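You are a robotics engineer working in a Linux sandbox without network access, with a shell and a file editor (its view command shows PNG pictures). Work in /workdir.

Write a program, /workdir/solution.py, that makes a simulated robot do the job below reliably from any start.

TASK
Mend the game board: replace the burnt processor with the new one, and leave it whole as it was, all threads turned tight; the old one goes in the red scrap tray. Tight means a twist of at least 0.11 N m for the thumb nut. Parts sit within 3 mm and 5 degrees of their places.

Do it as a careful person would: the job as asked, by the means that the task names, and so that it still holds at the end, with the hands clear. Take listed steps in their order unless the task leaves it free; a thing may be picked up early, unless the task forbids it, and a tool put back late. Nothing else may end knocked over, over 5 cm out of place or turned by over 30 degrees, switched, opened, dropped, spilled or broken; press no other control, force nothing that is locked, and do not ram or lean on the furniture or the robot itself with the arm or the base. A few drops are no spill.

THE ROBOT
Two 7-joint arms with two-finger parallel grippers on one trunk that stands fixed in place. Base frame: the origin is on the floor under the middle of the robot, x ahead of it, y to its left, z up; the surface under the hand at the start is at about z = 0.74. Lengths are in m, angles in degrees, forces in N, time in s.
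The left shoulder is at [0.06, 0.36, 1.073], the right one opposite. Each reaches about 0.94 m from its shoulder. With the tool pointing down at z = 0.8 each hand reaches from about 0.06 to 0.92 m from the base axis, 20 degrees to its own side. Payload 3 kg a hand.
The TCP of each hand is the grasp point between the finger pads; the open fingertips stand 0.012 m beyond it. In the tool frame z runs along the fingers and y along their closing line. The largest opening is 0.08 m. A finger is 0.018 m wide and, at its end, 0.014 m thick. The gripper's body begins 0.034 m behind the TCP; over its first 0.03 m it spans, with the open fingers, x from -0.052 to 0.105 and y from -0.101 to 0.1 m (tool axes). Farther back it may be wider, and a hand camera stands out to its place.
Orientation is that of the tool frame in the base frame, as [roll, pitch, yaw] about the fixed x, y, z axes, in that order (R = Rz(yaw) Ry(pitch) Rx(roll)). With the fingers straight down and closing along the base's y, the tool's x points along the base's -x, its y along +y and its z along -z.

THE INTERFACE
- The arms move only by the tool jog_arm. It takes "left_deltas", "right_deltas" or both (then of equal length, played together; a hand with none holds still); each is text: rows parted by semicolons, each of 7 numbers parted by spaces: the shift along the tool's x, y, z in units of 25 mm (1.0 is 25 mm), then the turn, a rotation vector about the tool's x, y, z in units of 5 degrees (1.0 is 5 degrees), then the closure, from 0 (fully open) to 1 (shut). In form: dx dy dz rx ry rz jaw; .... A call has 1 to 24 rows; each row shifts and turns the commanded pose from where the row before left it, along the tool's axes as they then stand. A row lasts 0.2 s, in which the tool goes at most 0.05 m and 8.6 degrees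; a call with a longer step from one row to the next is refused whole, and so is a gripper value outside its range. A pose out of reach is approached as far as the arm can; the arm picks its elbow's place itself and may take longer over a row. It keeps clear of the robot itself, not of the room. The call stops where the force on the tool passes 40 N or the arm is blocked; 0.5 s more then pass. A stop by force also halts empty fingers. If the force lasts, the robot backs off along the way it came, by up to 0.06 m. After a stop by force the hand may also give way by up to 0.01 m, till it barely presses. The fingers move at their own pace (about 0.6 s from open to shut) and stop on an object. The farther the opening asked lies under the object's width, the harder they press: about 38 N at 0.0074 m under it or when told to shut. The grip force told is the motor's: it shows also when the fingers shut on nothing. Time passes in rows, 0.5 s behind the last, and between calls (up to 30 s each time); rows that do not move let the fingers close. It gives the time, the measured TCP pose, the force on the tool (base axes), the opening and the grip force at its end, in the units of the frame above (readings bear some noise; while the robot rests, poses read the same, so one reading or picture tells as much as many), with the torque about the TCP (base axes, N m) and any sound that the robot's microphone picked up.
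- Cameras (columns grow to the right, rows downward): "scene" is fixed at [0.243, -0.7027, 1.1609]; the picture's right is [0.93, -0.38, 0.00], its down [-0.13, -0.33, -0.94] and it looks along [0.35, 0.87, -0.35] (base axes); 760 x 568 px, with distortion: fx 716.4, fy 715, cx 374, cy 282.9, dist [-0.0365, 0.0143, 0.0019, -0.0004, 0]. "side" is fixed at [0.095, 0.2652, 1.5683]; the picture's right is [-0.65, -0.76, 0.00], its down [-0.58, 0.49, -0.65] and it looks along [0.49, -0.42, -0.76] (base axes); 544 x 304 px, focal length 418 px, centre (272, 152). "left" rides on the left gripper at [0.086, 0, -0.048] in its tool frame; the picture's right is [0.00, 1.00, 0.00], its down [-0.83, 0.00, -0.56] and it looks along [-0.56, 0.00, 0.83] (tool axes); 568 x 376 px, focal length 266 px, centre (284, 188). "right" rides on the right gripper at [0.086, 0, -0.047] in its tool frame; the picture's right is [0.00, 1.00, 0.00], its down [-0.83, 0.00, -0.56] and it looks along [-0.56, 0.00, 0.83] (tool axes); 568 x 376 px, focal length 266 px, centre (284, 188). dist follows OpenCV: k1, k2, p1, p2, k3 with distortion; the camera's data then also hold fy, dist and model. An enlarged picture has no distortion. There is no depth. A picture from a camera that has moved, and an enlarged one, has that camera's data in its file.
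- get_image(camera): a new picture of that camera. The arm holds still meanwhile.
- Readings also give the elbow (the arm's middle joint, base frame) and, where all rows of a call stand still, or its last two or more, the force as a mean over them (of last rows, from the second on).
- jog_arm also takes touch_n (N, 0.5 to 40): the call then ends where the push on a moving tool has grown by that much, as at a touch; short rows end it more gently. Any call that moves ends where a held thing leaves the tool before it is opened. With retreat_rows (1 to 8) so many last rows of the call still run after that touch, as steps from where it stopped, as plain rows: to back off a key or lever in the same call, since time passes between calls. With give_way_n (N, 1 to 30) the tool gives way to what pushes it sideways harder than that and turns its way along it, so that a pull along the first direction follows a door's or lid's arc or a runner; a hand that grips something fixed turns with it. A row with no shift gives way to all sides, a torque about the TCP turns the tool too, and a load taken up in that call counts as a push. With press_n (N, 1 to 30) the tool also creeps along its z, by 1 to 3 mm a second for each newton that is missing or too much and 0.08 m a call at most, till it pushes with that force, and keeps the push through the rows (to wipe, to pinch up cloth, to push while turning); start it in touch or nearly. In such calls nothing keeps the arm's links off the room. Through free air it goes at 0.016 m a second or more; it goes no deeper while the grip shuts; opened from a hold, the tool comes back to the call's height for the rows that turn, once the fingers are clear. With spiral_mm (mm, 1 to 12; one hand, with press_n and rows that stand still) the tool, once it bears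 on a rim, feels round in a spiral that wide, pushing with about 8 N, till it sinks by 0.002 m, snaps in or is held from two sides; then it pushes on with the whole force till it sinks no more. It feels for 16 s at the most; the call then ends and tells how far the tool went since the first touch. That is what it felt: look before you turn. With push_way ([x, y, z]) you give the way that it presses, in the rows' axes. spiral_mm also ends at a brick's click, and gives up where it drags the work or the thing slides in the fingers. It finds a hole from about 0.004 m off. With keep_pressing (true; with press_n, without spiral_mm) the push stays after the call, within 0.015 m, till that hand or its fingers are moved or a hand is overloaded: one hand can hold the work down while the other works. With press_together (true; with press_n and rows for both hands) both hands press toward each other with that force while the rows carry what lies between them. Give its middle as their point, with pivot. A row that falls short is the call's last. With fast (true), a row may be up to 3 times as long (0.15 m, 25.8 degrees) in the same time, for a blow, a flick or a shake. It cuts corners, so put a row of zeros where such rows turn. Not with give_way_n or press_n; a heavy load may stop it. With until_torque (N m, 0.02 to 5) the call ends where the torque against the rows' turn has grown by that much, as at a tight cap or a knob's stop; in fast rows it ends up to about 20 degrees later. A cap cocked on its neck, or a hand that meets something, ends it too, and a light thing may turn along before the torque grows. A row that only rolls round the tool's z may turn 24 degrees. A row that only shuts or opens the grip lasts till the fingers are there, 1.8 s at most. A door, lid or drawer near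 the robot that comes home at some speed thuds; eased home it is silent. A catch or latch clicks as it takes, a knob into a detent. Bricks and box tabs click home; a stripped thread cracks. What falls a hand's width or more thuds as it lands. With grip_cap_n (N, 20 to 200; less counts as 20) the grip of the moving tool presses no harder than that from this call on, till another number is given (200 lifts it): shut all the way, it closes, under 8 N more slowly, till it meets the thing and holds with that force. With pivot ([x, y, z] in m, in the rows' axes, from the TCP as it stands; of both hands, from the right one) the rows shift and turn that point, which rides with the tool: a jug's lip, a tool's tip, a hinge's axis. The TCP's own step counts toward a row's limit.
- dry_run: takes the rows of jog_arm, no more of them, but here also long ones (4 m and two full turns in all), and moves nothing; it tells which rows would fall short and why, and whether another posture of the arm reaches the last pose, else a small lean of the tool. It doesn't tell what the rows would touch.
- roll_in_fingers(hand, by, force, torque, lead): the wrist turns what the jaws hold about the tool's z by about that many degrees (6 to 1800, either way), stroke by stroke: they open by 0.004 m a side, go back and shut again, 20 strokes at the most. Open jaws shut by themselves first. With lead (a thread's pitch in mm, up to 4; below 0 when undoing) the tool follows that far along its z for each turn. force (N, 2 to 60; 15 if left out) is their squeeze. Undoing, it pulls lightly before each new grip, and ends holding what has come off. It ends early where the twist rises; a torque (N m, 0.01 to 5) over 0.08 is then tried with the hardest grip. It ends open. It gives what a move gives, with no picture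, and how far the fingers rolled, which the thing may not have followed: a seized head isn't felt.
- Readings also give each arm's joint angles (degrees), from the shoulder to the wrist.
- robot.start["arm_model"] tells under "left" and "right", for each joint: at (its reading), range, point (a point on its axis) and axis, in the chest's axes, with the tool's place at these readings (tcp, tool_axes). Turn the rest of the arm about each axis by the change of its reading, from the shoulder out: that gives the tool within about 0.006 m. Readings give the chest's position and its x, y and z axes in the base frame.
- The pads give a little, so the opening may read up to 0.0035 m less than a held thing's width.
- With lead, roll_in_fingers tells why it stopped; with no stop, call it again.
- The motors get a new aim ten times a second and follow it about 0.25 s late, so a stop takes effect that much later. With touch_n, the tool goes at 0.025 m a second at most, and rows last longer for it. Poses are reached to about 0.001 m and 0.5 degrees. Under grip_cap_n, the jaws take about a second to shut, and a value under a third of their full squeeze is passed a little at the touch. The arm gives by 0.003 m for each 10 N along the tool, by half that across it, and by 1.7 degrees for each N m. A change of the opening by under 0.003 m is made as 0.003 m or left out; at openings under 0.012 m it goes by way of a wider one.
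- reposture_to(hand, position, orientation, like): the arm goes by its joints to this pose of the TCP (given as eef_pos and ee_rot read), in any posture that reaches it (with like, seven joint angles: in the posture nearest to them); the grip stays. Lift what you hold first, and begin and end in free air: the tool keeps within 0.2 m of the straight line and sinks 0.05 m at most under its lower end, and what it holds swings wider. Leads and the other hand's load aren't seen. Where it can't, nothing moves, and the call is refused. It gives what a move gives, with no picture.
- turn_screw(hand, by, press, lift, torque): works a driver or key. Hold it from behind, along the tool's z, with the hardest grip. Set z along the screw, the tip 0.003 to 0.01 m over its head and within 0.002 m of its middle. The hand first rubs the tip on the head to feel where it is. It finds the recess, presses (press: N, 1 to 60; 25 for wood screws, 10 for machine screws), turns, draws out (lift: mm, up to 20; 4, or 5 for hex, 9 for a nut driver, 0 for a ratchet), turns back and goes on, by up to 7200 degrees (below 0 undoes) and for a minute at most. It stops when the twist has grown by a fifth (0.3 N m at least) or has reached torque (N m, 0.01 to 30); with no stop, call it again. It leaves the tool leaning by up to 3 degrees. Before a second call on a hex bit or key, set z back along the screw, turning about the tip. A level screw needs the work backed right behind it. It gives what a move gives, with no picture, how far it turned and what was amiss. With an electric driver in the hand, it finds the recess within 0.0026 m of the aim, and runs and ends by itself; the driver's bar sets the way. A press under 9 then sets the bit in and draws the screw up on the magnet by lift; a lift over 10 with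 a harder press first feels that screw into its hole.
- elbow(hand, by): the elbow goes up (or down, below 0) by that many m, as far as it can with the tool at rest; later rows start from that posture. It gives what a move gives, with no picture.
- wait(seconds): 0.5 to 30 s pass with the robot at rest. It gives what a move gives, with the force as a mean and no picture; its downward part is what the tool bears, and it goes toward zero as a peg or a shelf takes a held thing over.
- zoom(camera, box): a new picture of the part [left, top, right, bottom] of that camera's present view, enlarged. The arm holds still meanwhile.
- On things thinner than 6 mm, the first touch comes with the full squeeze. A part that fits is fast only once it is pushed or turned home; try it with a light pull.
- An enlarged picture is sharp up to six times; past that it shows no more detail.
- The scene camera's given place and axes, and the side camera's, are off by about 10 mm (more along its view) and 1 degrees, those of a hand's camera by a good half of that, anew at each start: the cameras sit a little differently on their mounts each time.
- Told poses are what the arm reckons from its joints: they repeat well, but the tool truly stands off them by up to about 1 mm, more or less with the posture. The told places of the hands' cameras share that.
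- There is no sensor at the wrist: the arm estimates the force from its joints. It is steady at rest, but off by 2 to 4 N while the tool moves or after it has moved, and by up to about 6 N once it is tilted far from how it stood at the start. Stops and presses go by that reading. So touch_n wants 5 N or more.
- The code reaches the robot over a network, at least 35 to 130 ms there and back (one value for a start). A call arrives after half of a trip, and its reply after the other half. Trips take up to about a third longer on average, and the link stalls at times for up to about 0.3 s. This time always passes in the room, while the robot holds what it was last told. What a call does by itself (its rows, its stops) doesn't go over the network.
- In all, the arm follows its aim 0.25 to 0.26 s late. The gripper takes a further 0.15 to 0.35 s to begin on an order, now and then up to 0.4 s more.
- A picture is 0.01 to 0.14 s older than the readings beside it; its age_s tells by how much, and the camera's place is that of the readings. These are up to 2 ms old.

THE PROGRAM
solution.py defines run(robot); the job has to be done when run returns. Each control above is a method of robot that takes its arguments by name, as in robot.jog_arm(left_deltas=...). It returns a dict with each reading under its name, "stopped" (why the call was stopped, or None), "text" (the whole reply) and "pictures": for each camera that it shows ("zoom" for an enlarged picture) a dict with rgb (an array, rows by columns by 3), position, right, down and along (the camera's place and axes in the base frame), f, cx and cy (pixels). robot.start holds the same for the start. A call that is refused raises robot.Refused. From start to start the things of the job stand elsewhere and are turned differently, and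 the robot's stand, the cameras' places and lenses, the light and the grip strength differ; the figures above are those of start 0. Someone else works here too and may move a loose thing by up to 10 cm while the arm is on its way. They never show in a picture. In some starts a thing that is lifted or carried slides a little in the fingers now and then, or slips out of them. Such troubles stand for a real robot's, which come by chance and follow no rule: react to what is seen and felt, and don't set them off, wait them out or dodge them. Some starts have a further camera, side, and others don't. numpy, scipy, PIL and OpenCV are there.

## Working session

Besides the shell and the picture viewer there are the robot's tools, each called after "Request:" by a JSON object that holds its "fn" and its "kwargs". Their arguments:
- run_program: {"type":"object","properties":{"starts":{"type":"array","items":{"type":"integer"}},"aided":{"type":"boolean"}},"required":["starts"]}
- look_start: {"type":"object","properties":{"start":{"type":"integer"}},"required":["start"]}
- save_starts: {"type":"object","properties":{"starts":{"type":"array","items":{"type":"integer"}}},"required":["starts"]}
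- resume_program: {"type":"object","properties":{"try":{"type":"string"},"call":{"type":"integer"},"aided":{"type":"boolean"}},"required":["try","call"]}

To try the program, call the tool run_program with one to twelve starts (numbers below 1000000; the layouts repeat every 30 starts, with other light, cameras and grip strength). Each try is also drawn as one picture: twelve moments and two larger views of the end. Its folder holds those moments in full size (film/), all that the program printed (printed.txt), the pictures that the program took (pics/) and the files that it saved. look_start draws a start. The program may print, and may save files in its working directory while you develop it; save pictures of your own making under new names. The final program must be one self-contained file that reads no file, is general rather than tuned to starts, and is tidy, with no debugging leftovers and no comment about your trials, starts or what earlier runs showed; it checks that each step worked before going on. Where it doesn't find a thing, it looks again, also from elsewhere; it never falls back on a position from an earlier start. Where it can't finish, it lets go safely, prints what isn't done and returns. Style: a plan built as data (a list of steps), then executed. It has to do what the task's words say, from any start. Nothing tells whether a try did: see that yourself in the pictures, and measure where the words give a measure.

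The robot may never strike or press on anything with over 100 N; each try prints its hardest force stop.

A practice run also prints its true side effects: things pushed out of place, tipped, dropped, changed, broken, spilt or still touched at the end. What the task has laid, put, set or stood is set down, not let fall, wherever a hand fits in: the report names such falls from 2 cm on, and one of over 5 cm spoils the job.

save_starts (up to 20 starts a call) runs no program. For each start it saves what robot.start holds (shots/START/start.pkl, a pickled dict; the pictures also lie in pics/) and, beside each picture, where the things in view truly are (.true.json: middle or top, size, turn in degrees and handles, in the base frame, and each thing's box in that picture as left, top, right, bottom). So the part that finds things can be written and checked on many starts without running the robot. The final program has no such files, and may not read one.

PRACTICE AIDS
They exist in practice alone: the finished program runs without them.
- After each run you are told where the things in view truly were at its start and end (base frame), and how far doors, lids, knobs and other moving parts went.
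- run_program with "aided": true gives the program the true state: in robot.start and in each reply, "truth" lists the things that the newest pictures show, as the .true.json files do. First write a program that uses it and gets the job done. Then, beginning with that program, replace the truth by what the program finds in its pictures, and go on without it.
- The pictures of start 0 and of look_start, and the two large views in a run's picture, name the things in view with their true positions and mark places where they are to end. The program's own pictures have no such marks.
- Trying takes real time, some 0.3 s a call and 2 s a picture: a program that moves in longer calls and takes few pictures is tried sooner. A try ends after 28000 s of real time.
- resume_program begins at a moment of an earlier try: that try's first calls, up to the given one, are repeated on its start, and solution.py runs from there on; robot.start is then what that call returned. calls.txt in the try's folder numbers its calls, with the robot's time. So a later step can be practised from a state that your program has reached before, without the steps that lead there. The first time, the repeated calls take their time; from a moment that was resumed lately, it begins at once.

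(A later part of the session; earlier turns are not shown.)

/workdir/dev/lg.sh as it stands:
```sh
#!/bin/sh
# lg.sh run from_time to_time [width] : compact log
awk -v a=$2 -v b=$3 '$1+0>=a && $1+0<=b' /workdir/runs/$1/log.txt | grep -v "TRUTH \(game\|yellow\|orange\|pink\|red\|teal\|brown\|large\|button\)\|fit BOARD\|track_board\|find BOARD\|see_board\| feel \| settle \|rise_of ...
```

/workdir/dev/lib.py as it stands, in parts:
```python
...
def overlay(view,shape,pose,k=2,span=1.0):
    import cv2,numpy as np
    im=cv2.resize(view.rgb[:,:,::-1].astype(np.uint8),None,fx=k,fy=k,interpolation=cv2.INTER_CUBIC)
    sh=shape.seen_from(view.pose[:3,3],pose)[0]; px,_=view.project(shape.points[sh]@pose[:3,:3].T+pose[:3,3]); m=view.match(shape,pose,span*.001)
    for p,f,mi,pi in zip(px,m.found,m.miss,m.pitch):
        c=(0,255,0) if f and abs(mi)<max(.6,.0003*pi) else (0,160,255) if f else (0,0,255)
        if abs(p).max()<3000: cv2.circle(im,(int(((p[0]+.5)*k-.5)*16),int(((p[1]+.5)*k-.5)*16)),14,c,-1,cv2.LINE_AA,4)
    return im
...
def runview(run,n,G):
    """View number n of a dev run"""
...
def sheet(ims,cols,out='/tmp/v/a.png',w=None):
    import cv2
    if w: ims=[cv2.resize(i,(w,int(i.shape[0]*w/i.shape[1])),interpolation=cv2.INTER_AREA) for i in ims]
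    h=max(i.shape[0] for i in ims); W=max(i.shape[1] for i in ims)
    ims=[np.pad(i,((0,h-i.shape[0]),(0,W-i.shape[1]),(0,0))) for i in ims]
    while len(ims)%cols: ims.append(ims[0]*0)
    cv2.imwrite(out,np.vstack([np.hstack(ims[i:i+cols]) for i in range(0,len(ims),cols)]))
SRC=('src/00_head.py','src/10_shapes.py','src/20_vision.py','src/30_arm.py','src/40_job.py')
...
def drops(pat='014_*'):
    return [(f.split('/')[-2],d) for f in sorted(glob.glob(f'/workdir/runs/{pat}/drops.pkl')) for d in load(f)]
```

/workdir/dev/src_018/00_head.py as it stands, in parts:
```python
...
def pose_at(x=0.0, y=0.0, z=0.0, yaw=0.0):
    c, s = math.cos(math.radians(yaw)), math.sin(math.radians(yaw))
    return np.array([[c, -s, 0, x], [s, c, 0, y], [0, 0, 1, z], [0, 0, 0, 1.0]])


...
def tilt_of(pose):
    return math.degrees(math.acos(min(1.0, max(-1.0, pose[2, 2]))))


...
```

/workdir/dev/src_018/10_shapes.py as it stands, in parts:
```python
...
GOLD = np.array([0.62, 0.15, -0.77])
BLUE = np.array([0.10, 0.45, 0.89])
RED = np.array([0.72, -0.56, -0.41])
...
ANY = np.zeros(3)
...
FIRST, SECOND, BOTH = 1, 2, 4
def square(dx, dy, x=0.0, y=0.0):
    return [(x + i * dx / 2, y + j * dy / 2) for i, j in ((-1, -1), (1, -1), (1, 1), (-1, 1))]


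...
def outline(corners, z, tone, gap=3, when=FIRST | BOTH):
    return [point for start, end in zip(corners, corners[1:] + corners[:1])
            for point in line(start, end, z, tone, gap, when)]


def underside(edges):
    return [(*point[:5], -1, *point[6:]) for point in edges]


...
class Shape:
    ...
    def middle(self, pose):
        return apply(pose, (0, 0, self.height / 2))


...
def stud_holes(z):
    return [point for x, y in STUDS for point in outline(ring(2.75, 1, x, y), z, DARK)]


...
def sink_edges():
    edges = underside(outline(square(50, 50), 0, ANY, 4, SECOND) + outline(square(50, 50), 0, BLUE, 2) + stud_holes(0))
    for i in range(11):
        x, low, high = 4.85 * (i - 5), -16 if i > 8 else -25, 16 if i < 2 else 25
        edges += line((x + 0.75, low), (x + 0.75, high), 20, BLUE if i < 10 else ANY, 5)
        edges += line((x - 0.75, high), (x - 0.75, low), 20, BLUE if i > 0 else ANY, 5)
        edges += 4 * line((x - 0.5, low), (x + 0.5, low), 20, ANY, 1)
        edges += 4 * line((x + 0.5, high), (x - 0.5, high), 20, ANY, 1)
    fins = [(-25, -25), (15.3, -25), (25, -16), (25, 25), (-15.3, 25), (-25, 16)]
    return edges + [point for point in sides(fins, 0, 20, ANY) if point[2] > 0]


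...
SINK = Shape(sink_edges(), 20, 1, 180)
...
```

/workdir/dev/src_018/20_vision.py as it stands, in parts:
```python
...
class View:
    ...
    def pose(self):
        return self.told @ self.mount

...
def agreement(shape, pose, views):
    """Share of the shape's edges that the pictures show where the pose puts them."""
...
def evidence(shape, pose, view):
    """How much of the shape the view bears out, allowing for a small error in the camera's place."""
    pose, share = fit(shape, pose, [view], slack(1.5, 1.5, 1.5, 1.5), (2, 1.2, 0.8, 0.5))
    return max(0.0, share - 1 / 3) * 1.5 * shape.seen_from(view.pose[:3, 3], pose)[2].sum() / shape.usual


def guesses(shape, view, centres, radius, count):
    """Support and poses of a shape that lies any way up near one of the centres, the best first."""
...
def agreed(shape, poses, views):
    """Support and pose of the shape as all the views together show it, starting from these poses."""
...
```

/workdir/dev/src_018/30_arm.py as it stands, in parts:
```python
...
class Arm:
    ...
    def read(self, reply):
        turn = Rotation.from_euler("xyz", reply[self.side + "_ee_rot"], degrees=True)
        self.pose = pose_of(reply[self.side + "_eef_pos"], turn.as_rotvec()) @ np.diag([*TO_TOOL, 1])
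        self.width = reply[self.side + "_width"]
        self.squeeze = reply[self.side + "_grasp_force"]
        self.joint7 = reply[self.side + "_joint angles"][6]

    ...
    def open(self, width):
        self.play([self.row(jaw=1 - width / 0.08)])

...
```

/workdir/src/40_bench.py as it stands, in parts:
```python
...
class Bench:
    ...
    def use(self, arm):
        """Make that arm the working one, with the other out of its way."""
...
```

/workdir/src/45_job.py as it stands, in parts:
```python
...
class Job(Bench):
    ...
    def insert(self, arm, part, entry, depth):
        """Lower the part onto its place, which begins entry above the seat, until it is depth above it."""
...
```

```bash
cd /workdir; dev/lg.sh 019_start9 523 588 190 | head -70
```

```text
 523.9  341  . l n1 cap -> [722.4, 39.5, 783.6] w49.6 g26 F[-0.3, 0.6, -0.3] j7 23 
 523.9  341  lift left <heat sink seat> (0.5 0.0 -18.3 y0.0 t0.0)
 527.3  342  . l n14 {t9} -> [722.6, 39.5, 845.6] w49.6 g26 F[1.4, 1.4, -1.3] j7 23 
 527.3  342  hold (0.5 0.0 -18.3 y0.0 t0.0)
 527.3  342  park left <heat sink hand>
 527.3  342  free_spot <heat sink hand> 0.0700 => (502.7 89.9 740.0 y-4.9 t0.0) cpu0.0
 527.3  342  set_down left <heat sink hand> (502.7 89.9 740.0 y-4.9 t0.0) mat 0.0000
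 527.3  342  choose left <heat sink hand> [[1.0000 (502.7 89.9 758.3 y175.1 t0.0) 0.0640] [0.8333 (502.7 89.9  => [(502.7 89.9 758.3 y-4.9 t0.0) 0.0640] cpu0.0
 528.5  343  . l n15  -> [688.6, 47.6, 846.5] w43.0 g0 F[0.7, 1.0, 1.0] j7 24 STOP stopped in row 4 (left hand): the held thing left the tool; 
 528.5  343  !! set_down Trouble the heat sink slipped out of the hand
 528.5  343  !! park Trouble the heat sink slipped out of the hand
 528.5  343 !! bring Trouble the heat sink slipped out of the hand
 528.5  343 recover 
 529.9  344  . l n1  -> [689.0, 47.7, 846.4] w55.1 g0 F[-0.2, 1.5, 1.6] j7 24 
 529.9  344 bring heat sink mat
 529.9  344  locate left <heat sink loose>
 529.9  344  trace left <heat sink loose>
 530.8  345  . l n2  -> [689.1, 47.6, 875.5] w55.1 g0 F[-0.5, 1.5, 0.0] j7 24 
 531.8  346  . l n2  -> [722.2, 40.3, 875.5] w55.1 g0 F[0.2, 0.5, 1.4] j7 23 
 532.6  347  . l n1  -> [722.0, 40.3, 875.3] w55.1 g0 F[0.4, 0.4, 1.2] j7 23 
 532.6  348  TRUTH heat sink1 [641, -8, 760] yaw 85 tilt 152
 532.6  348  board (722.2 39.6 740.3 y-4.9 t0.0)
 534.1  349  . l n3  -> [722.5, 39.6, 951.0] w55.1 g0 F[0.4, 0.1, 1.0] j7 23 
 535.2  350  . l n3  -> [649.8, 45.0, 950.6] w55.1 g0 F[-0.3, 0.9, 1.1] j7 33 
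 536.0  351  . l n1  -> [649.8, 45.3, 950.4] w55.1 g0 F[0.0, -0.2, 1.1] j7 33 
 536.0  353  guesses SINK view353 [[0.694 0.048 0.75 ] [0.683 0.047 0.772] [0.672 0.046 0.794]] 0.0320 30 => [[0.0562 (683.1 57.7 811.7 y7.4 t163.3)] [0.0421 (652.8 21.1 825.0 y71.7 t86.2)] 
 536.0  354  guesses SINK view354 [[0.668 0.093 0.75 ] [0.659 0.088 0.772]] 0.0320 30 => [[0.0601 (686.8 98.6 770.9 y38.3 t141.7)] [0.0352 (675.2 87.3 803.2 y-163.8 t170.5)] [0.0304 (671.9 9
 536.0  355  guesses SINK view355 [[0.668 0.003 0.75 ] [0.659 0.006 0.772]] 0.0320 30 => [[0.0411 (632.0 -7.0 766.4 y64.5 t124.3)] [0.0299 (632.2 -7.4 764.9 y153.8 t123.8)] [0.0114 (703.5 3.
 536.0  356  guesses SINK view356 [[0.721 0.093 0.75 ] [0.707 0.088 0.772] [0.693 0.083 0.794]] 0.0320 30 => [[0.1258 (666.1 80.9 813.7 y99.8 t150.5)] [0.1156 (663.7 80.9 809.4 y-29.6 t155.7
 536.0  357  guesses SINK view357 [[0.721 0.003 0.75 ] [0.707 0.006 0.772] [0.693 0.009 0.794]] 0.0320 30 => [[0.0732 (715.9 0.7 754.2 y-145.7 t171.3)] [0.0491 (703.6 3.8 763.6 y130.6 t149.2
 536.0  358  guesses SINK view358 [[0.642 0.048 0.75 ] [0.636 0.047 0.772]] 0.0320 30 => [[0.1273 (673.6 54.4 770.3 y81.1 t173.7)] [0.1273 (673.6 54.4 770.3 y80.9 t173.7)] [0.1033 (665.2 57.
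 536.0  359  guesses SINK view359 [[0.747 0.048 0.75 ] [0.73  0.047 0.772] [0.714 0.046 0.794]] 0.0320 30 => [[0.0757 (694.5 72.8 792.2 y82.0 t135.0)] [0.0604 (683.1 57.8 811.4 y3.7 t162.6)]
 536.0  360  guesses SINK view360 [[0.694 0.138 0.75 ] [0.683 0.129 0.772]] 0.0320 30 => [[0.1333 (666.3 97.5 778.7 y86.4 t124.9)] [0.0595 (680.2 86.4 799.2 y157.8 t138.3)] [0.0561 (680.0 91
 536.0  361  guesses SINK view361 [[ 0.694 -0.042  0.75 ] [ 0.683 -0.035  0.772]] 0.0320 30 => [[0.0834 (681.1 -49.5 784.6 y100.0 t137.4)] [0.0060 (678.2 -48.0 774.7 y102.5 t105.5)] [0.0060 
 536.0  362  guesses SINK view362 [[0.616 0.093 0.75 ] [0.612 0.088 0.772]] 0.0320 30 => [[0.0000 (602.8 80.6 803.7 y82.3 t142.7)] [0.0000 (606.6 54.9 782.9 y73.7 t158.4)] [0.0000 (609.0 70.
 536.0  363  guesses SINK view363 [[0.616 0.003 0.75 ] [0.612 0.006 0.772]] 0.0320 30 => [[0.1229 (637.6 -8.7 766.5 y74.0 t151.2)] [0.1073 (637.6 -8.7 766.5 y73.7 t151.0)] [0.1072 (637.7 -8.
 536.0  364  guesses SINK view364 [[0.773 0.093 0.75 ] [0.754 0.088 0.772] [0.736 0.083 0.794]] 0.0320 30 => [[0.1072 (679.6 81.2 831.8 y141.2 t167.5)] [0.0748 (676.8 78.4 817.7 y53.5 t117.0
 536.0  365  guesses SINK view365 [[0.773 0.003 0.75 ] [0.754 0.006 0.772] [0.736 0.009 0.794]] 0.0320 30 => [[0.1058 (716.1 -3.4 790.5 y95.1 t43.0)] [0.0589 (713.3 -4.4 789.6 y93.7 t32.0)] 
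 536.0  366  guesses SINK view366 [[0.642 0.138 0.75 ] [0.636 0.129 0.772]] 0.0320 30 => [[0.0825 (667.3 102.2 766.4 y107.8 t107.8)] [0.0034 (674.3 121.9 745.5 y5.6 t62.6)] [0.0000 (660.4 12
 536.0  367  guesses SINK view367 [[ 0.642 -0.042  0.75 ] [ 0.636 -0.035  0.772]] 0.0320 30 => [[0.2007 (637.4 -8.5 767.5 y72.2 t152.3)] [0.1016 (636.9 -7.9 769.0 y-154.8 t149.2)] [0.0975 (6
 536.0  368  guesses SINK view368 [[0.747 0.138 0.75 ] [0.73  0.129 0.772]] 0.0320 30 => [[0.0994 (730.5 144.2 779.5 y161.2 t114.9)] [0.0947 (729.3 133.3 755.5 y75.1 t114.8)] [0.0941 (745.8 
 536.0  369  guesses SINK view369 [[ 0.747 -0.042  0.75 ] [ 0.73  -0.035  0.772] [ 0.714 -0.028  0.794]] 0.0320 => [[0.1265 (721.8 -29.1 784.4 y93.6 t47.0)] [0.0918 (699.5 -41.0 807.0 y57.7 
 536.0  370  guesses SINK view370 [[0.59  0.048 0.75 ] [0.588 0.047 0.772]] 0.0320 30 => [[0.0000 (608.8 69.3 782.0 y160.9 t152.0)] [0.0000 (607.4 55.5 782.6 y37.1 t150.1)] [0.0000 (606.3 51
 536.0  371  guesses SINK view371 [[0.799 0.048 0.75 ] [0.778 0.047 0.772] [0.757 0.046 0.794]] 0.0320 30 => [[0.0857 (816.7 45.6 755.8 y31.4 t132.9)] [0.0835 (732.4 62.4 818.4 y33.2 t132.9)
 536.0  371  inspect left <heat sink loose> (637.4 -8.5 767.5 y72.2 t152.3)
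 577.6  372  . l n5  -> [642.0, -8.8, 853.2] w55.1 g0 F[0.6, 2.0, 1.5] j7 60 
 578.4  373  . l n1  -> [642.0, -8.8, 853.6] w55.1 g0 F[-0.2, 1.9, 1.6] j7 60 
 578.4  375  guesses SINK view375 [[ 0.642 -0.009  0.759]] 0.0191 12 => [[0.2857 (637.3 -8.4 769.0 y83.5 t151.9)] [0.2772 (637.3 -8.5 769.0 y83.8 t151.8)] [0.2772 (637.3 -8.5 769.0 y84.0 t15
 581.6  376  . l n7  -> [642.5, -9.3, 853.3] w55.1 g0 F[1.7, 0.9, 0.6] j7 -49 
 582.3  377  . l n1  -> [642.3, -9.4, 853.6] w55.1 g0 F[1.8, 1.0, 0.5] j7 -49 
 582.3  379  guesses SINK view379 [[ 0.642 -0.009  0.759]] 0.0191 12 => [[0.0000 (642.6 -7.5 758.9 y86.8 t33.0)] [0.0000 (644.4 -10.2 748.3 y89.0 t21.4)] [0.0000 (638.3 -8.6 749.2 y84.6 t12.
 585.5  380  . l n7  -> [641.6, -9.3, 853.4] w55.1 g0 F[-1.1, 0.4, 0.2] j7 -159 
 586.3  381  . l n1  -> [641.9, -9.2, 853.8] w55.1 g0 F[-0.8, 0.3, 0.0] j7 -159 
 586.3  383  guesses SINK view383 [[ 0.642 -0.009  0.759]] 0.0191 12 => [[0.0000 (631.3 -9.5 772.8 y143.1 t151.5)] [0.0000 (628.0 -12.8 766.2 y144.8 t132.0)] [0.0000 (650.3 -9.3 756.7 y85.6 
 586.3  383  agreed SINK [(637.4 -8.5 767.5 y72.2 t152.3) (637.3 -8.4 769.0 y83.5 t151.9) (637.3 -8.5 769.0 y8 => [0.1633 (636.8 -8.5 769.9 y85.4 t152.6)] cpu0.7
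 586.3  383  inspect left <heat sink loose> (666.3 97.5 778.7 y86.4 t124.9)
```

```bash
cd /workdir; dev/lg.sh 019_start28 355 420 190 | grep -v "guesses\|fit " | head -70
```

```text
 355.0  193  . l n11  -> [419.9, 399.7, 999.7] w70.5 g0 F[0.0, 0.1, 0.7] j7 -15 
 355.0  193  turn_over => right
 355.0  193  hold (0.0 0.0 -13.6 y90.0 t0.0)
 355.0  193  park right <fan guard hand>
 355.0  193  free_spot <fan guard hand> 0.0700 => (431.7 195.9 740.0 y17.7 t0.0) cpu0.0
 355.0  193  set_down right <fan guard hand> (431.7 195.9 740.0 y17.7 t0.0) mat 0.0000
 355.0  193  choose right <fan guard hand> [[1.0000 (431.7 195.9 753.6 y107.7 t0.0) 0.0640] [0.8333 (431.7 195 => [(431.7 195.9 753.6 y-132.3 t0.0) 0.0640] cpu0.0
 356.5  194  . r n4  -> [450.5, -41.5, 958.4] w48.1 g29 F[-0.3, -1.1, 0.8] j7 -68 
 360.5  195  . r n17  -> [450.6, -192.3, 958.6] w48.1 g29 F[1.3, -0.9, -0.7] j7 22 
 365.9  196  . r n24  -> [439.4, 25.6, 891.1] w48.1 g29 F[0.9, -1.6, -0.8] j7 -184 
 368.9  197  . r n12  -> [430.8, 196.3, 840.1] w48.1 g29 F[1.4, 0.0, -0.9] j7 -173 
 370.5  198  . r n5  -> [431.3, 196.8, 772.8] w48.1 g29 F[1.1, -0.6, -0.8] j7 -174 
 371.9  199  . r n4 {t6} -> [431.0, 196.1, 759.6] w48.1 g29 F[1.4, 0.0, -0.1] j7 -174 
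 371.9  199  INJECT drop of fan guard (431.0 196.1 759.6 y-132.3 t0.0)
 373.5  200  . r n1  -> [430.9, 196.1, 759.7] w56.3 g0 F[1.4, 0.0, 0.0] j7 -174 
 376.5  201  . r n1  -> [430.9, 196.1, 759.7] w0.0 g4 F[1.5, 0.0, 0.0] j7 -174 
 376.5  201  !! set_down Trouble the fan guard slipped out of the hand
 376.5  201  !! park Trouble the fan guard slipped out of the hand
 376.5  201 !! bring Trouble the fan guard slipped out of the hand
 376.5  201 recover 
 377.7  202  . r n1  -> [430.9, 196.1, 759.7] w11.9 g0 F[1.5, 0.0, -0.1] j7 -174 
 382.3  203  . r n20 {t15} -> [431.5, 196.2, 839.8] w11.9 g0 F[1.0, -0.6, -2.5] j7 -173 
 382.3  203 bring fan guard mat
 382.3  203  rest right
 384.1  204  . r n6  -> [431.0, 196.5, 1000.7] w11.9 g0 F[0.9, 0.1, -0.9] j7 -172 
 387.0  205  . r n24  -> [430.0, 196.6, 1001.0] w11.9 g0 F[1.8, 0.8, -0.9] j7 38 STOP stopped in row 12 (right hand): the force on the tool passed its limit at 40 N (the readings are from af
 387.0  205  !! rest Trouble the right arm was stopped on its way
 387.0  205 !! bring Trouble the right arm was stopped on its way
 387.0  205 recover 
 387.0  205 bring fan guard mat
 387.0  205  rest right
 391.8  206  . r n21  -> [419.6, -400.6, 1002.6] w11.9 g0 F[1.2, 0.3, -1.1] j7 26 
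 391.8  206  locate left <fan guard loose>
 391.8  206  trace left <fan guard loose>
 395.1  207  . l n13  -> [615.4, 128.7, 876.8] w70.5 g0 F[1.5, 1.7, -0.3] j7 54 
 396.0  208  . l n1  -> [615.4, 128.8, 876.8] w70.5 g0 F[1.7, 1.7, 0.9] j7 54 
 396.0  209  TRUTH heat sink1 [612, 127, 775] yaw 16 tilt 0
 396.0  209  TRUTH cooling fan1 [612, 126, 792] yaw 16 tilt 0
 396.0  209  TRUTH fan guard1 [429, 198, 743] yaw -42 tilt 0
 396.0  209  TRUTH burnt processor1 [611, 126, 761] yaw 17 tilt 0
 396.0  209  board (611.8 125.6 740.0 y17.7 t0.0)
 397.8  210  . l n3  -> [611.5, 126.5, 949.8] w70.5 g0 F[0.7, 0.8, 0.1] j7 50 
 400.2  211  . l n9  -> [390.7, 193.0, 949.1] w70.5 g0 F[0.9, 0.9, 1.0] j7 19 
 401.0  212  . l n1  -> [391.0, 192.7, 949.2] w70.5 g0 F[0.8, 0.7, 1.1] j7 19 
 401.0  214  inspect left <fan guard loose> (429.2 198.5 740.6 y138.4 t0.2)
 404.7  215  . l n6  -> [429.0, 199.2, 849.3] w70.5 g0 F[0.9, 1.2, -0.7] j7 65 
 405.6  216  . l n1  -> [428.9, 199.3, 849.4] w70.5 g0 F[0.7, 1.0, -0.6] j7 65 
 408.8  219  . l n7  -> [429.1, 199.1, 849.8] w70.5 g0 F[0.5, 0.0, 0.2] j7 -50 
 409.6  220  . l n1  -> [429.2, 199.0, 849.8] w70.5 g0 F[0.6, 0.0, 0.3] j7 -50 
 413.0  223  . l n7  -> [429.8, 199.0, 849.6] w70.5 g0 F[1.2, 0.2, 0.4] j7 -151 
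 413.8  224  . l n1  -> [429.8, 199.0, 849.6] w70.5 g0 F[1.2, 0.2, 0.4] j7 -151 
 413.8  226  agreed GUARD [(429.2 198.5 740.6 y138.4 t0.2) (429.3 198.0 740.4 y138.4 t0.1) (429.3 198.0 740.4  => [1.0000 (429.3 197.9 740.4 y138.4 t0.1)] cpu1.0
 413.8  226  inspect => (429.3 197.9 740.4 y138.4 t0.1)
 413.8  226  located <fan guard loose> (429.3 197.9 740.4 y-41.6 t0.1)
 413.8  226  pick left <fan guard loose> mat
 413.8  226  plan_grasp left <fan guard loose> mat
 413.8  226  choose left <fan guard loose> [[1.0392 (429.3 197.9 754.0 y-41.6 t0.1) 0.0640] [1.6392 (429.3 197 => [(429.3 197.9 754.2 y-41.6 t0.1) 0.0640] cpu0.0
 413.8  226  plan_grasp => [(429.3 197.9 754.2 y-41.6 t0.1) 0.0640]
 418.4  227  . l n8  -> [429.7, 197.6, 838.8] w65.5 g0 F[0.3, 0.9, -0.1] j7 -5 
```

```bash
cd /workdir; ls runs/019_start9/pics | wc -l;  ls runs/019_start9/pics | head -5; grep -n "inspect left" runs/019_start9/log.txt | tail -22 | cut -c1-140; cat dev/lib.py
```

```text
2778
000_left.json
000_left.png
000_right.json
000_right.png
000_scene.json
1960:2258.4 1484       inspect left <heat sink loose> (664.5 82.1 813.4 y43.7 t152.1)
1971:2317.1 1496       inspect left <heat sink loose> (666.8 98.4 777.7 y93.7 t125.7)
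2004:2337.8 1531       inspect left <heat sink loose> (775.2 105.3 754.8 y41.6 t163.5)
2037:2402.3 1566       inspect left <heat sink loose> (767.1 80.5 814.0 y140.7 t147.0)
2048:2461.0 1578       inspect left <heat sink loose> (769.0 73.0 820.7 y55.6 t160.1)
2075:2484.0 1607       inspect left <heat sink loose> (690.9 214.9 801.2 y21.3 t169.6)
2101:2525.1 1635       inspect left <heat sink loose> (636.7 -7.2 769.3 y86.3 t151.0)
2112:2556.8 1647       inspect left <heat sink loose> (561.9 -59.5 745.0 y43.5 t176.2)
2218:2676.7 1740       inspect left <heat sink loose> (665.3 81.6 813.4 y38.3 t151.4)
2272:2789.5 1797       inspect left <heat sink loose> (764.9 81.6 806.5 y-20.9 t155.5)
2283:2852.7 1809       inspect left <heat sink loose> (776.1 53.4 799.6 y28.9 t169.7)
2309:2875.3 1837       inspect left <heat sink loose> (690.7 215.2 801.1 y172.4 t169.6)
2335:2916.9 1865       inspect left <heat sink loose> (636.8 -7.5 769.2 y86.6 t150.9)
2346:2950.4 1877       inspect left <heat sink loose> (561.9 -59.7 745.0 y-131.6 t176.7)
2452:3069.8 1970       inspect left <heat sink loose> (637.1 -8.2 766.9 y71.7 t151.6)
2463:3126.6 1982       inspect left <heat sink loose> (716.3 0.2 792.2 y95.1 t48.8)
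2518:3201.6 2040       inspect left <heat sink loose> (765.2 82.4 807.2 y-19.1 t151.5)
2529:3264.1 2052       inspect left <heat sink loose> (778.0 74.7 798.8 y-169.8 t157.0)
2555:3287.5 2080       inspect left <heat sink loose> (690.8 214.9 801.5 y169.5 t169.6)
2581:3332.6 2108       inspect left <heat sink loose> (561.8 -59.6 745.2 y53.3 t176.7)
2593:3366.5 2120       inspect left <heat sink loose> (645.0 -3.1 755.3 y165.2 t141.8)
2625:3391.6 2154       inspect left <heat sink loose> (739.0 111.8 782.7 y-110.0 t167.4)
import pickle,sys,time,glob,json
def load(p): return pickle.load(open(p,'rb'))
def use(*files):
    g=sys._getframe(1).f_globals
    for f in files: exec(compile(open('/workdir/'+f).read(),f,'exec'),g)
def overlay(view,shape,pose,k=2,span=1.0):
    import cv2,numpy as np
    im=cv2.resize(view.rgb[:,:,::-1].astype(np.uint8),None,fx=k,fy=k,interpolation=cv2.INTER_CUBIC)
    sh=shape.seen_from(view.pose[:3,3],pose)[0]; px,_=view.project(shape.points[sh]@pose[:3,:3].T+pose[:3,3]); m=view.match(shape,pose,span*.001)
    for p,f,mi,pi in zip(px,m.found,m.miss,m.pitch):
        c=(0,255,0) if f and abs(mi)<max(.6,.0003*pi) else (0,160,255) if f else (0,0,255)
        if abs(p).max()<3000: cv2.circle(im,(int(((p[0]+.5)*k-.5)*16),int(((p[1]+.5)*k-.5)*16)),14,c,-1,cv2.LINE_AA,4)
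    return im
def thing(tr,name): return [t for t in tr if t['name']==name]
import numpy as np
from scipy.spatial.transform import Rotation
OFF=np.array([[0,1,0],[-.8264,0,-.5631],[-.5631,0,.8264]])@np.array([.0857,0,-.0478])
def tool(d):
    r=d['read']; side=d['side']; T=np.eye(4); T[:3,:3]=Rotation.from_euler('xyz',r[side+'_ee_rot'],degrees=True).as_matrix(); T[:3,3]=r[side+'_eef_pos']; return T
def runview(run,n,G):
    """View number n of a dev run"""
    from PIL import Image
    k,d=[(k,v) for k,v in enumerate(load(f'/workdir/runs/{run}/views.pkl')) if v['n']==n][0]
    fs=sorted((int(f.split('/')[-1].split('_')[0]),f) for f in glob.glob(f'/workdir/runs/{run}/pics/*.png'))
    f=[f for i,f in fs if i][k]
    v=G['View'].__new__(G['View']); v.rgb=np.asarray(Image.open(f).convert('RGB'),np.float32); v.blurred={}
    v.f,v.centre,v.told,v.mount=d['f'],d['centre'],d['told'],d['mount']; v.truth=d['truth']; v.tcp=d['tcp']; v.d=d
    return v
def sheet(ims,cols,out='/tmp/v/a.png',w=None):
    import cv2
    if w: ims=[cv2.resize(i,(w,int(i.shape[0]*w/i.shape[1])),interpolation=cv2.INTER_AREA) for i in ims]
    h=max(i.shape[0] for i in ims); W=max(i.shape[1] for i in ims)
    ims=[np.pad(i,((0,h-i.shape[0]),(0,W-i.shape[1]),(0,0))) for i in ims]
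    while len(ims)%cols: ims.append(ims[0]*0)
    cv2.imwrite(out,np.vstack([np.hstack(ims[i:i+cols]) for i in range(0,len(ims),cols)]))
SRC=('src/00_head.py','src/10_shapes.py','src/20_vision.py','src/30_arm.py','src/40_job.py')
np.set_printoptions(precision=2,suppress=True,linewidth=170)
import re
def logfits(run,shape,pat=None):
    """(view number, start pose numbers, end pose numbers, share, context line) of the fits in a log"""
    out=[]; ctx=''
    for l in open(f'/workdir/runs/{run}/log.txt'):
        m=re.search(r' (examine|check_hold|nut_height) (left|right)',l)
        if m: ctx=l.strip()
        m=re.search(r'fit %s \[view(\d+)\] \((.*?)\) => \((.*?)\) ([\d.]+)'%shape,l)
        if m and (pat is None or re.search(pat,ctx)):
            num=lambda s:[float(x.lstrip('yt')) for x in s.split()]
            out.append((int(m[1]),num(m[2]),num(m[3]),float(m[4]),ctx))
    return out
def drops(pat='014_*'):
    return [(f.split('/')[-2],d) for f in sorted(glob.glob(f'/workdir/runs/{pat}/drops.pkl')) for d in load(f)]
```

```bash
cd /workdir; sed -i "s#^SRC=.*#SRC=tuple('src/'+f for f in ('00_head.py','10_shapes.py','20_vision.py','25_boxes.py','30_arm.py','35_parts.py','40_bench.py','45_job.py'))#" dev/lib.py; mkdir -p /tmp/v; cat > dev/t40.py <<'E'
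import sys; sys.path.insert(0,'/workdir/dev')
from lib import *
use(*SRC)
run='019_start9'
vs=[runview(run,n,globals()) for n in (375,379,383)]
p=pose_at(.6373,-.0084,.769,83.5)
g=guesses(SINK,vs[0],[np.array([.642,-.009,.759])],0.019,12)
s,p=agreed(SINK,[x[1] for x in g[:3]],vs)
print(s,p,[evidence(SINK,p,v) for v in vs],[agreement(SINK,p,[v]) for v in vs])
sheet([overlay(v,SINK,p,1) for v in vs]+[v.rgb[:,:,::-1].astype(np.uint8) for v in vs],3,w=520)
E
python3 dev/t40.py
```

```text
0.15793226935174054 [[ 0.09  0.88  0.46  0.64]
 [ 1.   -0.08 -0.04 -0.01]
 [ 0.    0.46 -0.89  0.77]
 [ 0.    0.    0.    1.  ]] [np.float64(0.24373773551918818), np.float64(0.13566092214717537), np.float64(0.09439815038885806)] [np.float64(0.6524390243902439), np.float64(0.36416184971098264), np.float64(0.3615819209039548)]
```

View /tmp/v/a.png

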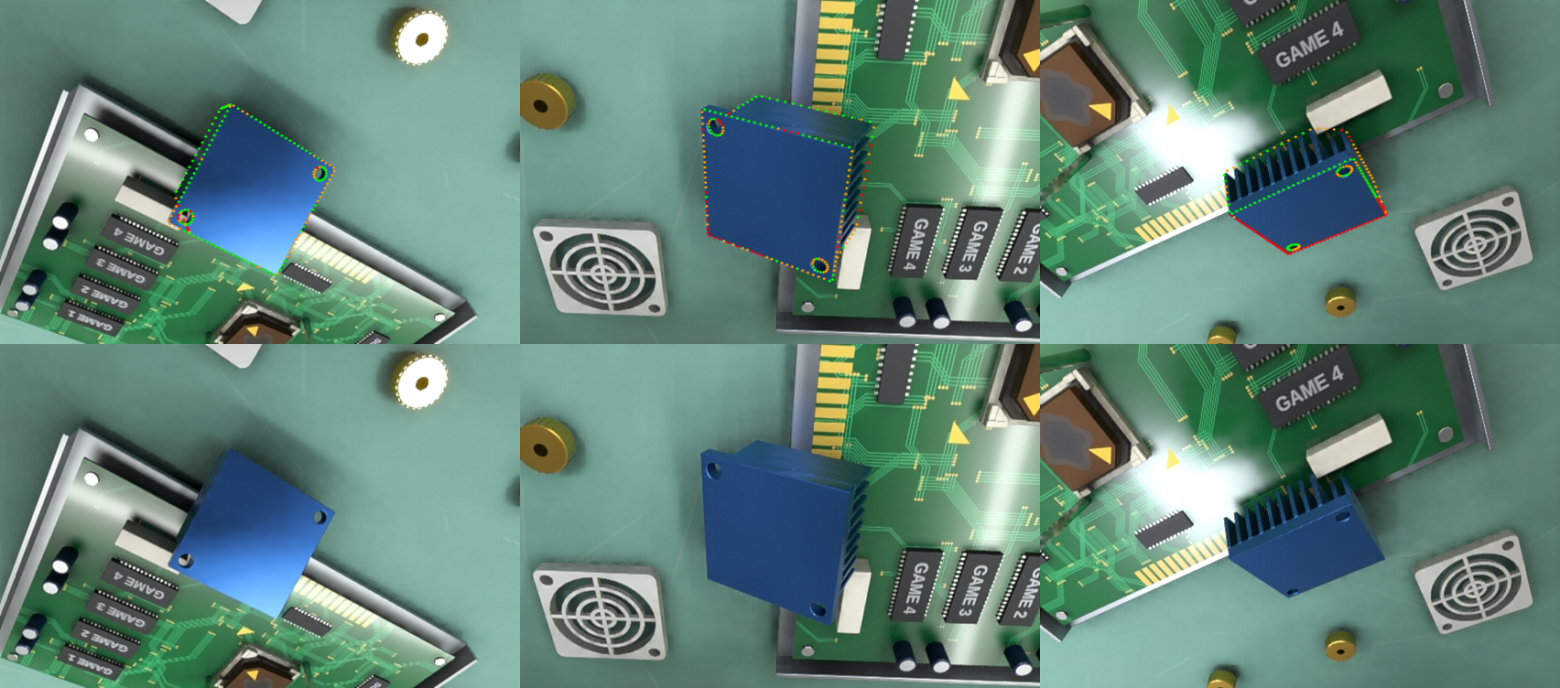

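```bash
cd /workdir; for r in runs/019_*; do echo $r $(grep "agreed" $r/log.txt | sed 's/.*agreed \([A-Z]*\).*=> \[\([0-9.]*\) (\([-0-9.]*\) \([-0-9.]*\) \([-0-9.]*\) y[-0-9.]* \(t[0-9.]*\).*/\1:\2@\3,\4,\5\6/' | sed 's/\([0-9]\)\.[0-9]\([,t]\)/\1\2/g; s/0\.\([0-9][0-9]\)[0-9][0-9]/.\1/' | head -32); done
```

```text
runs/019_start0 NUT:.96@456,182,740t0.3 PROCESSOR:.93@485,2,756t1.2 SINK:.95@466,-217,740t0.3 SINK:.96@374,-213,740t0.4 SINK:.95@376,-211,740t0.5 NUT:.93@480,-54,755t2.1
runs/019_start1 SINK:.91@506,-47,764t0.2 FAN:.93@477,162,740t0.2
runs/019_start2 PROCESSOR:.93@563,330,744t0.7 SINK:.92@466,-81,740t0.2 FAN:.94@412,249,740t0.1
runs/019_start26
runs/019_start28 GUARD:.61@550,127,760t179.7 GUARD:1.0000@429,197,740t0.1 PROCESSOR:.83@604,13,761t21.8
runs/019_start29
runs/019_start3 FAN:.88@606,-96,740t0.0 SINK:.96@694,94,765t0.4 PROCESSOR:.94@758,-267,752t1.1
runs/019_start4 GUARD:.92@566,31,799t0.1
runs/019_start5
runs/019_start6 NUT:.96@497,145,740t0.3 PROCESSOR:.95@636,55,757t1.1 SINK:.97@580,114,754t0.1
runs/019_start7 SINK:.96@593,-212,740t0.1 SINK:.94@593,-212,740t0.2 SINK:.96@580,-128,740t0.2 SINK:.95@579,-129,739t0.1
runs/019_start9 NUT:.85@704,61,810t2.1 NUT:.97@565,20,740t0.9 NUT:.95@574,99,740t0.6 GUARD:.99@617,-22,743t7.0 SINK:.16@636,-8,769t152.6 SINK:.03@667,87,785t174.6 SINK:.04@681,95,783t145.5 SINK:.05@764,97,754t179.6 SINK:.02@794,76,802t127.9 SINK:.03@755,61,809t139.4 SINK:.00@707,197,805t161.0 SINK:.32@561,-60,746t179.8 SINK:.16@636,-8,770t153.7 SINK:.01@734,204,761t119.6 SINK:.03@660,74,807t134.4 SINK:.06@674,54,767t171.1 SINK:.03@775,87,743t140.1 SINK:.02@702,108,749t168.0 SINK:.03@794,75,805t130.7 SINK:.02@768,57,805t114.9 SINK:.01@710,235,801t131.9 SINK:.16@637,-8,769t152.5 SINK:.33@561,-59,746t179.9 SINK:.05@763,-74,768t164.2 SINK:.05@666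,78,811t148.7 SINK:.04@725,108,752t110.1 SINK:.05@702,103,747t165.0 SINK:.03@794,76,802t128.4 SINK:.01@756,60,809t139.9 SINK:.00@711,236,802t133.6 SINK:.15@636,-8,769t152.6 SINK:.34@561,-59,746t179.9
```

```bash
cd /workdir; for s in 0 7 29 6; do for t in $(grep "!! pick Trouble the grip missed" runs/019_start$s/log.txt | awk '{print int($1)}'); do echo "== $s $t"; dev/lg.sh 019_start$s $((t-16)) $((t+14)) 170 | grep "TRUTH\|located\|plan_grasp =\|cap\|!! pick\|STOP\|settled\|inspect =" | head -12; done; done
```

```text
== 0 596
 581.0  391  inspect => (466.0 -217.3 740.8 y0.2 t0.3)
 581.0  391  located <heat sink loose> (466.0 -217.3 740.8 y0.2 t0.3)
 581.0  391  plan_grasp => [(466.0 -217.2 759.8 y-179.8 t0.3) 0.0640]
 593.9  400  settled [ 0.27  0.36 -0.08] yaw 0.09 tilt 0.14
 596.5  401  . r n1 cap -> [466.3, -216.8, 759.7] w0.0 g13 F[1.1, -0.6, -0.9] j7 -148 
 596.5  401  !! pick Trouble the grip missed the heat sink
 607.6  407  TRUTH heat sink1 [374, -214, 750] yaw -31 tilt 0
== 7 459
 445.4  299  TRUTH new processor1 [588, 92, 761] yaw 8 tilt 0
 445.4  300  located <new processor seat> (588.6 91.3 757.2 y8.0 t0.0)
 448.8  304  located <heat sink mat> (580.3 -127.7 740.0 y8.3 t0.0)
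 448.8  304  plan_grasp => [(580.3 -127.7 759.0 y8.3 t0.0) 0.0640]
 456.6  309  settled [-0.12  0.19  0.25] yaw -0.32 tilt 0.14
 459.5  310  . r n1 cap -> [580.2, -127.4, 759.3] w0.0 g32 F[-0.5, 1.7, -0.5] j7 24 
 459.5  310  !! pick Trouble the grip missed the heat sink
 467.9  316  TRUTH heat sink1 [593, -212, 750] yaw 9 tilt 0
 470.2  321  located <heat sink mat> (594.0 -212.1 740.2 y9.0 t0.0)
 470.2  321  plan_grasp => [(594.0 -212.1 759.2 y9.0 t0.0) 0.0640]
== 29 503
 487.2  310  TRUTH new processor1 [558, 11, 761] yaw 16 tilt 0
 487.2  311  located <new processor seat> (558.7 10.6 757.4 y15.7 t0.0)
 490.7  315  located <heat sink mat> (449.2 -168.7 739.9 y15.3 t0.0)
 490.7  315  plan_grasp => [(449.2 -168.7 758.9 y15.3 t0.0) 0.0640]
 500.5  322  settled [-0.2  0.3  0.17] yaw -0.09 tilt 0.32
 503.9  323  . r n1 cap -> [448.9, -168.2, 758.4] w0.0 g31 F[-0.8, 0.5, -1.2] j7 15 
 503.9  323  !! pick Trouble the grip missed the heat sink
 512.4  329  TRUTH heat sink1 [386, -128, 750] yaw 21 tilt 0
 514.8  334  located <heat sink mat> (386.4 -128.4 740.2 y21.1 t0.0)
 514.8  334  plan_grasp => [(386.4 -128.4 759.2 y21.1 t0.0) 0.0640]
== 6 871
 859.0  549  TRUTH heat sink1 [634, 56, 775] yaw -8 tilt 2
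 859.0  549  TRUTH cooling fan1 [634, 57, 792] yaw -7 tilt 2
 859.0  549  TRUTH fan guard1 [634, 56, 803] yaw -7 tilt 2
 859.0  549  TRUTH thumb nut1 [618, 78, 811] yaw 179 tilt 0
 859.0  550  located <second nut mat> (497.7 145.1 740.1 y-7.6 t0.0)
 859.0  550  plan_grasp => [(497.7 145.1 756.1 y-142.6 t0.0) 0.0280]
 869.6  556  settled [ 0.02 -0.4  0.21] yaw 0.17 tilt 0.14
 871.4  557  . l n1 cap -> [497.7, 144.7, 756.3] w0.0 g26 F[-0.4, -0.7, -0.5] j7 -82 
 871.4  557  !! pick Trouble the grip missed the second nut
 881.4  563  TRUTH thumb nut2 [439, 116, 745] yaw 70 tilt 0
 883.9  568  located <second nut mat> (439.4 116.1 740.1 y-7.6 t0.0)
 883.9  568  plan_grasp => [(439.4 116.1 754.1 y-7.6 t0.0) 0.0280]
```

```bash
cd /workdir; for s in 26 29; do echo == $s; grep "   board (\| bring \| screw_on\|straddle\|twist_home\|unscrew" runs/019_start$s/log.txt | sed 's/   */ /g' | awk '/board/ {printf "%s,%s,%s ", substr($4,2), $5, $7; next} /bring/ {printf "\n%s %s %s %s: ", $1,$4,$5,$6; next} {printf "[%s] ", $3}'; echo; done; grep "TRUTH \(heat\|cool\|fan\)" runs/019_start26/log.txt | tail -8
```

```text
== 26
614.7,105.4,y-0.4 608.7,102.0,y-0.4 
29.4 first nut mat: 608.6,102.1,y-0.5 [unscrew] [straddle] 608.6,102.0,y-0.4 [straddle] 608.3,101.9,y-0.4 [straddle] 
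146.2 second nut mat: 608.2,101.6,y-0.3 [unscrew] [straddle] 608.1,101.8,y-0.3 [straddle] 608.1,101.8,y-0.3 [straddle] 
250.8 fan guard mat: 608.2,101.8,y-0.3 
274.8 fan mat : 608.2,101.7,y-0.3 
302.3 heat sink mat: 608.3,102.0,y-0.3 
329.2 burnt processor scrap: 608.2,101.8,y-0.3 
365.8 new processor seat: 613.5,100.3,y-0.1 608.6,101.7,y-0.1 608.6,101.5,y-0.1 608.3,101.8,y-0.1 
424.9 heat sink seat: 608.5,101.7,y-0.3 608.1,101.7,y-0.3 
461.2 fan seat : 608.4,101.6,y-0.3 608.3,101.7,y-0.3 
491.4 fan guard seat: 608.4,101.6,y-0.3 608.1,101.7,y-0.3 [screw_on] 
520.2 first nut seat: 608.0,101.6,y-0.3 607.8,101.9,y-0.1 [straddle] 606.8,102.0,y0.4 [straddle] 605.5,102.5,y0.7 [straddle] [twist_home] [twist_home] [screw_on] 
651.2 second nut seat: 605.4,102.4,y0.8 605.3,102.6,y0.8 [straddle] 605.1,102.6,y0.8 [straddle] 605.4,103.5,y0.7 [straddle] [twist_home] [twist_home] 
== 29
558.4,8.6,y15.7 558.7,11.3,y15.8 
29.4 first nut mat: 558.5,11.1,y15.8 [unscrew] [straddle] 558.2,11.1,y15.9 [straddle] 558.0,11.3,y16.0 [straddle] 
140.8 second nut mat: 562.2,11.6,y15.6 558.4,10.7,y15.6 558.5,10.6,y15.6 [unscrew] [straddle] 558.4,10.5,y15.6 [straddle] 558.4,10.2,y15.5 [straddle] 
289.2 fan guard mat: 558.0,11.2,y16.0 
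320.4 fan mat : 558.0,10.7,y16.0 
351.2 heat sink mat: 557.8,10.9,y16.0 
380.8 burnt processor scrap: 557.7,11.1,y16.0 
422.0 new processor seat: 558.3,10.3,y15.6 558.3,10.3,y15.6 558.3,10.4,y15.5 
487.2 heat sink seat: 
503.9 bring Trouble the: 
509.7 heat sink seat: 558.3,10.2,y15.6 558.5,10.2,y15.6 
545.1 fan seat : 557.7,10.9,y16.0 558.0,11.0,y16.0 
586.6 fan guard seat: 557.8,11.2,y16.0 558.2,11.0,y16.0 [screw_on] 
619.1 first nut seat: 557.7,11.0,y16.0 557.4,11.1,y16.1 [straddle] 556.0,11.4,y16.5 [straddle] 554.4,11.7,y17.0 [straddle] [twist_home] [twist_home] [screw_on] 
738.8 second nut seat: 554.8,11.2,y16.6 554.5,11.6,y16.6 [straddle] 554.6,11.4,y16.6 [straddle] 554.6,11.4,y16.5 [straddle] [twist_home] [twist_home] 
 683.4  452                 TRUTH cooling fan1 [605, 103, 793] yaw 1 tilt 3
 683.4  452                 TRUTH fan guard1 [605, 103, 803] yaw 1 tilt 3
 719.9  466               TRUTH heat sink1 [604, 103, 775] yaw 1 tilt 2
 719.9  466               TRUTH cooling fan1 [605, 103, 793] yaw 1 tilt 2
 719.9  466               TRUTH fan guard1 [605, 103, 803] yaw 1 tilt 2
 756.1  479               TRUTH heat sink1 [605, 103, 775] yaw 1 tilt 0
 756.1  479               TRUTH cooling fan1 [606, 103, 792] yaw 1 tilt 0
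 756.1  479               TRUTH fan guard1 [606, 103, 802] yaw 1 tilt 0
```

```bash
cd /workdir; cat dev/t37.py; python3 - <<'E'
import sys; sys.path.insert(0,'/workdir/dev')
from lib import *
for r,d in drops():
    if 'sink' in d['name']: print(r,d['name'],d['t'].get('tilt'),d['t']['centre'],d['views'])
E
```

```text
from lib import *
use(*SRC[:3])
D=drops(); SH={'nut':NUT,'guard':GUARD,'fan':FAN,'sink':SINK,'processor':PROCESSOR}; ims=[]
for i in map(int,sys.argv[1].split(',')):
  run,d=D[i]; shape=SH[d['name'].split()[-1]]; c=np.array(d['t']['centre']); vs=[runview(run,z,globals()) for w,z in d['views']]
  for off in ([.002,-.002,.004],[0,.003,.007],[0,0,0]):
    G=[guesses(shape,v,[c+off],.012+.2*shape.radius,12)[:3] for v in vs]
    s,p=agreed(shape,[p for g in G for _,p in g],vs)
    print(i,d['t']['tilt'],'s%.2f t%.0f e%.1f'%(s,tilt_of(p),np.linalg.norm(shape.middle(p)-c)*1e3),[('%.2f t%.0f'%(g[0][0],tilt_of(g[0][1]))) for g in G])
  ims+=[overlay(v,shape,p,1) for v in vs]
sheet(ims,3,w=480)
014_start0 heat sink 176 [0.534, 0.067, 0.765] [(254, 255), (258, 259), (262, 263)]
014_start1 heat sink 176 [0.476, -0.087, 0.769] [(254, 255), (258, 259), (262, 263)]
014_start10 heat sink 0 [0.545, 0.006, 0.764] [(245, 246), (249, 250), (253, 254)]
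014_start11 heat sink 11 [0.443, 0.005, 0.759] [(249, 250), (253, 254), (257, 258)]
014_start12 heat sink 19 [0.502, -0.021, 0.757] [(254, 255), (258, 259), (262, 263)]
014_start2 heat sink 21 [0.494, 0.092, 0.772] [(257, 258), (261, 262), (265, 266)]
014_start3 heat sink 180 [0.638, 0.071, 0.764] [(257, 258), (261, 262), (265, 266)]
014_start4 heat sink 170 [0.511, 0.025, 0.768] [(264, 265), (268, 269), (272, 273)]
014_start5 heat sink 0 [0.599, 0.029, 0.764] [(269, 270), (273, 274), (277, 278)]
014_start6 heat sink 172 [0.559, 0.027, 0.763] [(257, 258), (261, 262), (265, 266)]
014_start7 heat sink 0 [0.481, 0.083, 0.771] [(263, 264), (267, 268), (271, 272)]
014_start8 heat sink 21 [0.562, 0.007, 0.761] [(267, 268), (271, 272), (275, 276)]
```

```bash
cd /workdir; python3 - <<'E'
def sub(f,a,b):
    s=open(f).read(); assert s.count(a)==1,(f,a,s.count(a)); open(f,'w').write(s.replace(a,b))
sub('src/10_shapes.py','''    edges = underside(outline(square(50, 50), 0, ANY, 4, SECOND) + outline(square(50, 50), 0, BLUE, 2) + stud_holes(0))
''','''    plate = square(50, 50)
    edges = underside(outline(plate, 0, ANY, 4, SECOND | BOTH) + outline(plate, 0, BLUE, 1.2, FIRST) + stud_holes(0))
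''')
s=open('src/10_shapes.py').read()
s=s.replace('BLUE = np.array([0.10, 0.45, 0.89])','BLUE = np.array([-0.41, -0.41, 0.82])\nPALE_BLUE = np.array([0.10, 0.45, 0.89])').replace('20, BLUE if','20, PALE_BLUE if')
open('src/10_shapes.py','w').write(s)
E
cat > dev/t41.py <<'E'
import sys; sys.path.insert(0,'/workdir/dev')
from lib import *
use(*SRC)
cases=[('019_start9',np.array([.641,-.008,.760]),152,(375,379,383))]
cases+=[(r,np.array(d['t']['centre']),d['t']['tilt'],[z for w,z in d['views']]) for r,d in drops() if 'sink' in d['name'] and d['t']['tilt']>15]
for run,c,tilt,ns in cases:
    vs=[runview(run,n,globals()) for n in ns]
    G=[guesses(SINK,v,[c+[.002,-.002,.003]],.012+.2*SINK.radius,12)[:3] for v in vs]
    s,p=agreed(SINK,[p for g in G for _,p in g],vs)
    print(run,tilt,'s%.2f t%.0f e%.1f'%(s,tilt_of(p),np.linalg.norm(SINK.middle(p)-c)*1e3),[('%.2f t%.0f'%(g[0][0],tilt_of(g[0][1]))) for g in G])
run='019_start9'
for n,c in ((353,[.694,.048]),(356,[.721,.093]),(360,[.694,.138]),(363,[.616,.003]),(367,[.642,-.042]),(369,[.747,-.042])):
    v=runview(run,n,globals()); middle=np.r_[c,.76]; sight=middle-v.pose[:3,3]
    centres=[middle+sight*r/sight[2] for r in (-0.01,0.012)]
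    t=time.time(); g=guesses(SINK,v,centres,.032,30)[0]; print(n,'%.2f'%g[0],SINK.middle(g[1])*1e3,tilt_of(g[1]),time.time()-t)
E
python3 dev/t41.py
```

```text
019_start9 152 s0.43 t152 e1.5 ['0.48 t152', '0.42 t152', '0.24 t157']
014_start0 176 s0.57 t176 e1.0 ['0.57 t176', '0.60 t176', '0.53 t176']
014_start1 176 s0.46 t176 e0.8 ['0.45 t176', '0.47 t176', '0.45 t176']
014_start12 19 s0.87 t19 e1.3 ['0.73 t22', '0.22 t121', '0.21 t161']
014_start2 21 s0.14 t143 e1.7 ['0.22 t115', '0.15 t119', '0.23 t141']
014_start3 180 s0.46 t177 e0.5 ['0.44 t179', '0.42 t180', '0.46 t180']
014_start4 170 s0.47 t170 e0.2 ['0.51 t170', '0.49 t170', '0.43 t170']
014_start6 172 s0.56 t172 e0.9 ['0.55 t172', '0.54 t172', '0.59 t172']
014_start8 21 s0.90 t21 e0.4 ['0.18 t129', '0.26 t114', '0.15 t110']
353 0.08 [671.03  55.15 764.02] 30.68188058191222 1.9475831985473633
356 0.02 [719.41 123.22 759.42] 155.54368965589822 1.8770520687103271
360 0.10 [727.15 124.64 750.7 ] 114.84064556359479 1.8425195217132568
363 0.34 [641.53  -8.7  760.67] 153.85334539458114 1.8268606662750244
367 0.37 [641.53  -8.72 760.45] 153.8970193000239 1.8645696640014648
369 0.02 [724.21 -44.28 771.29] 158.32999489726538 1.965311050415039
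```

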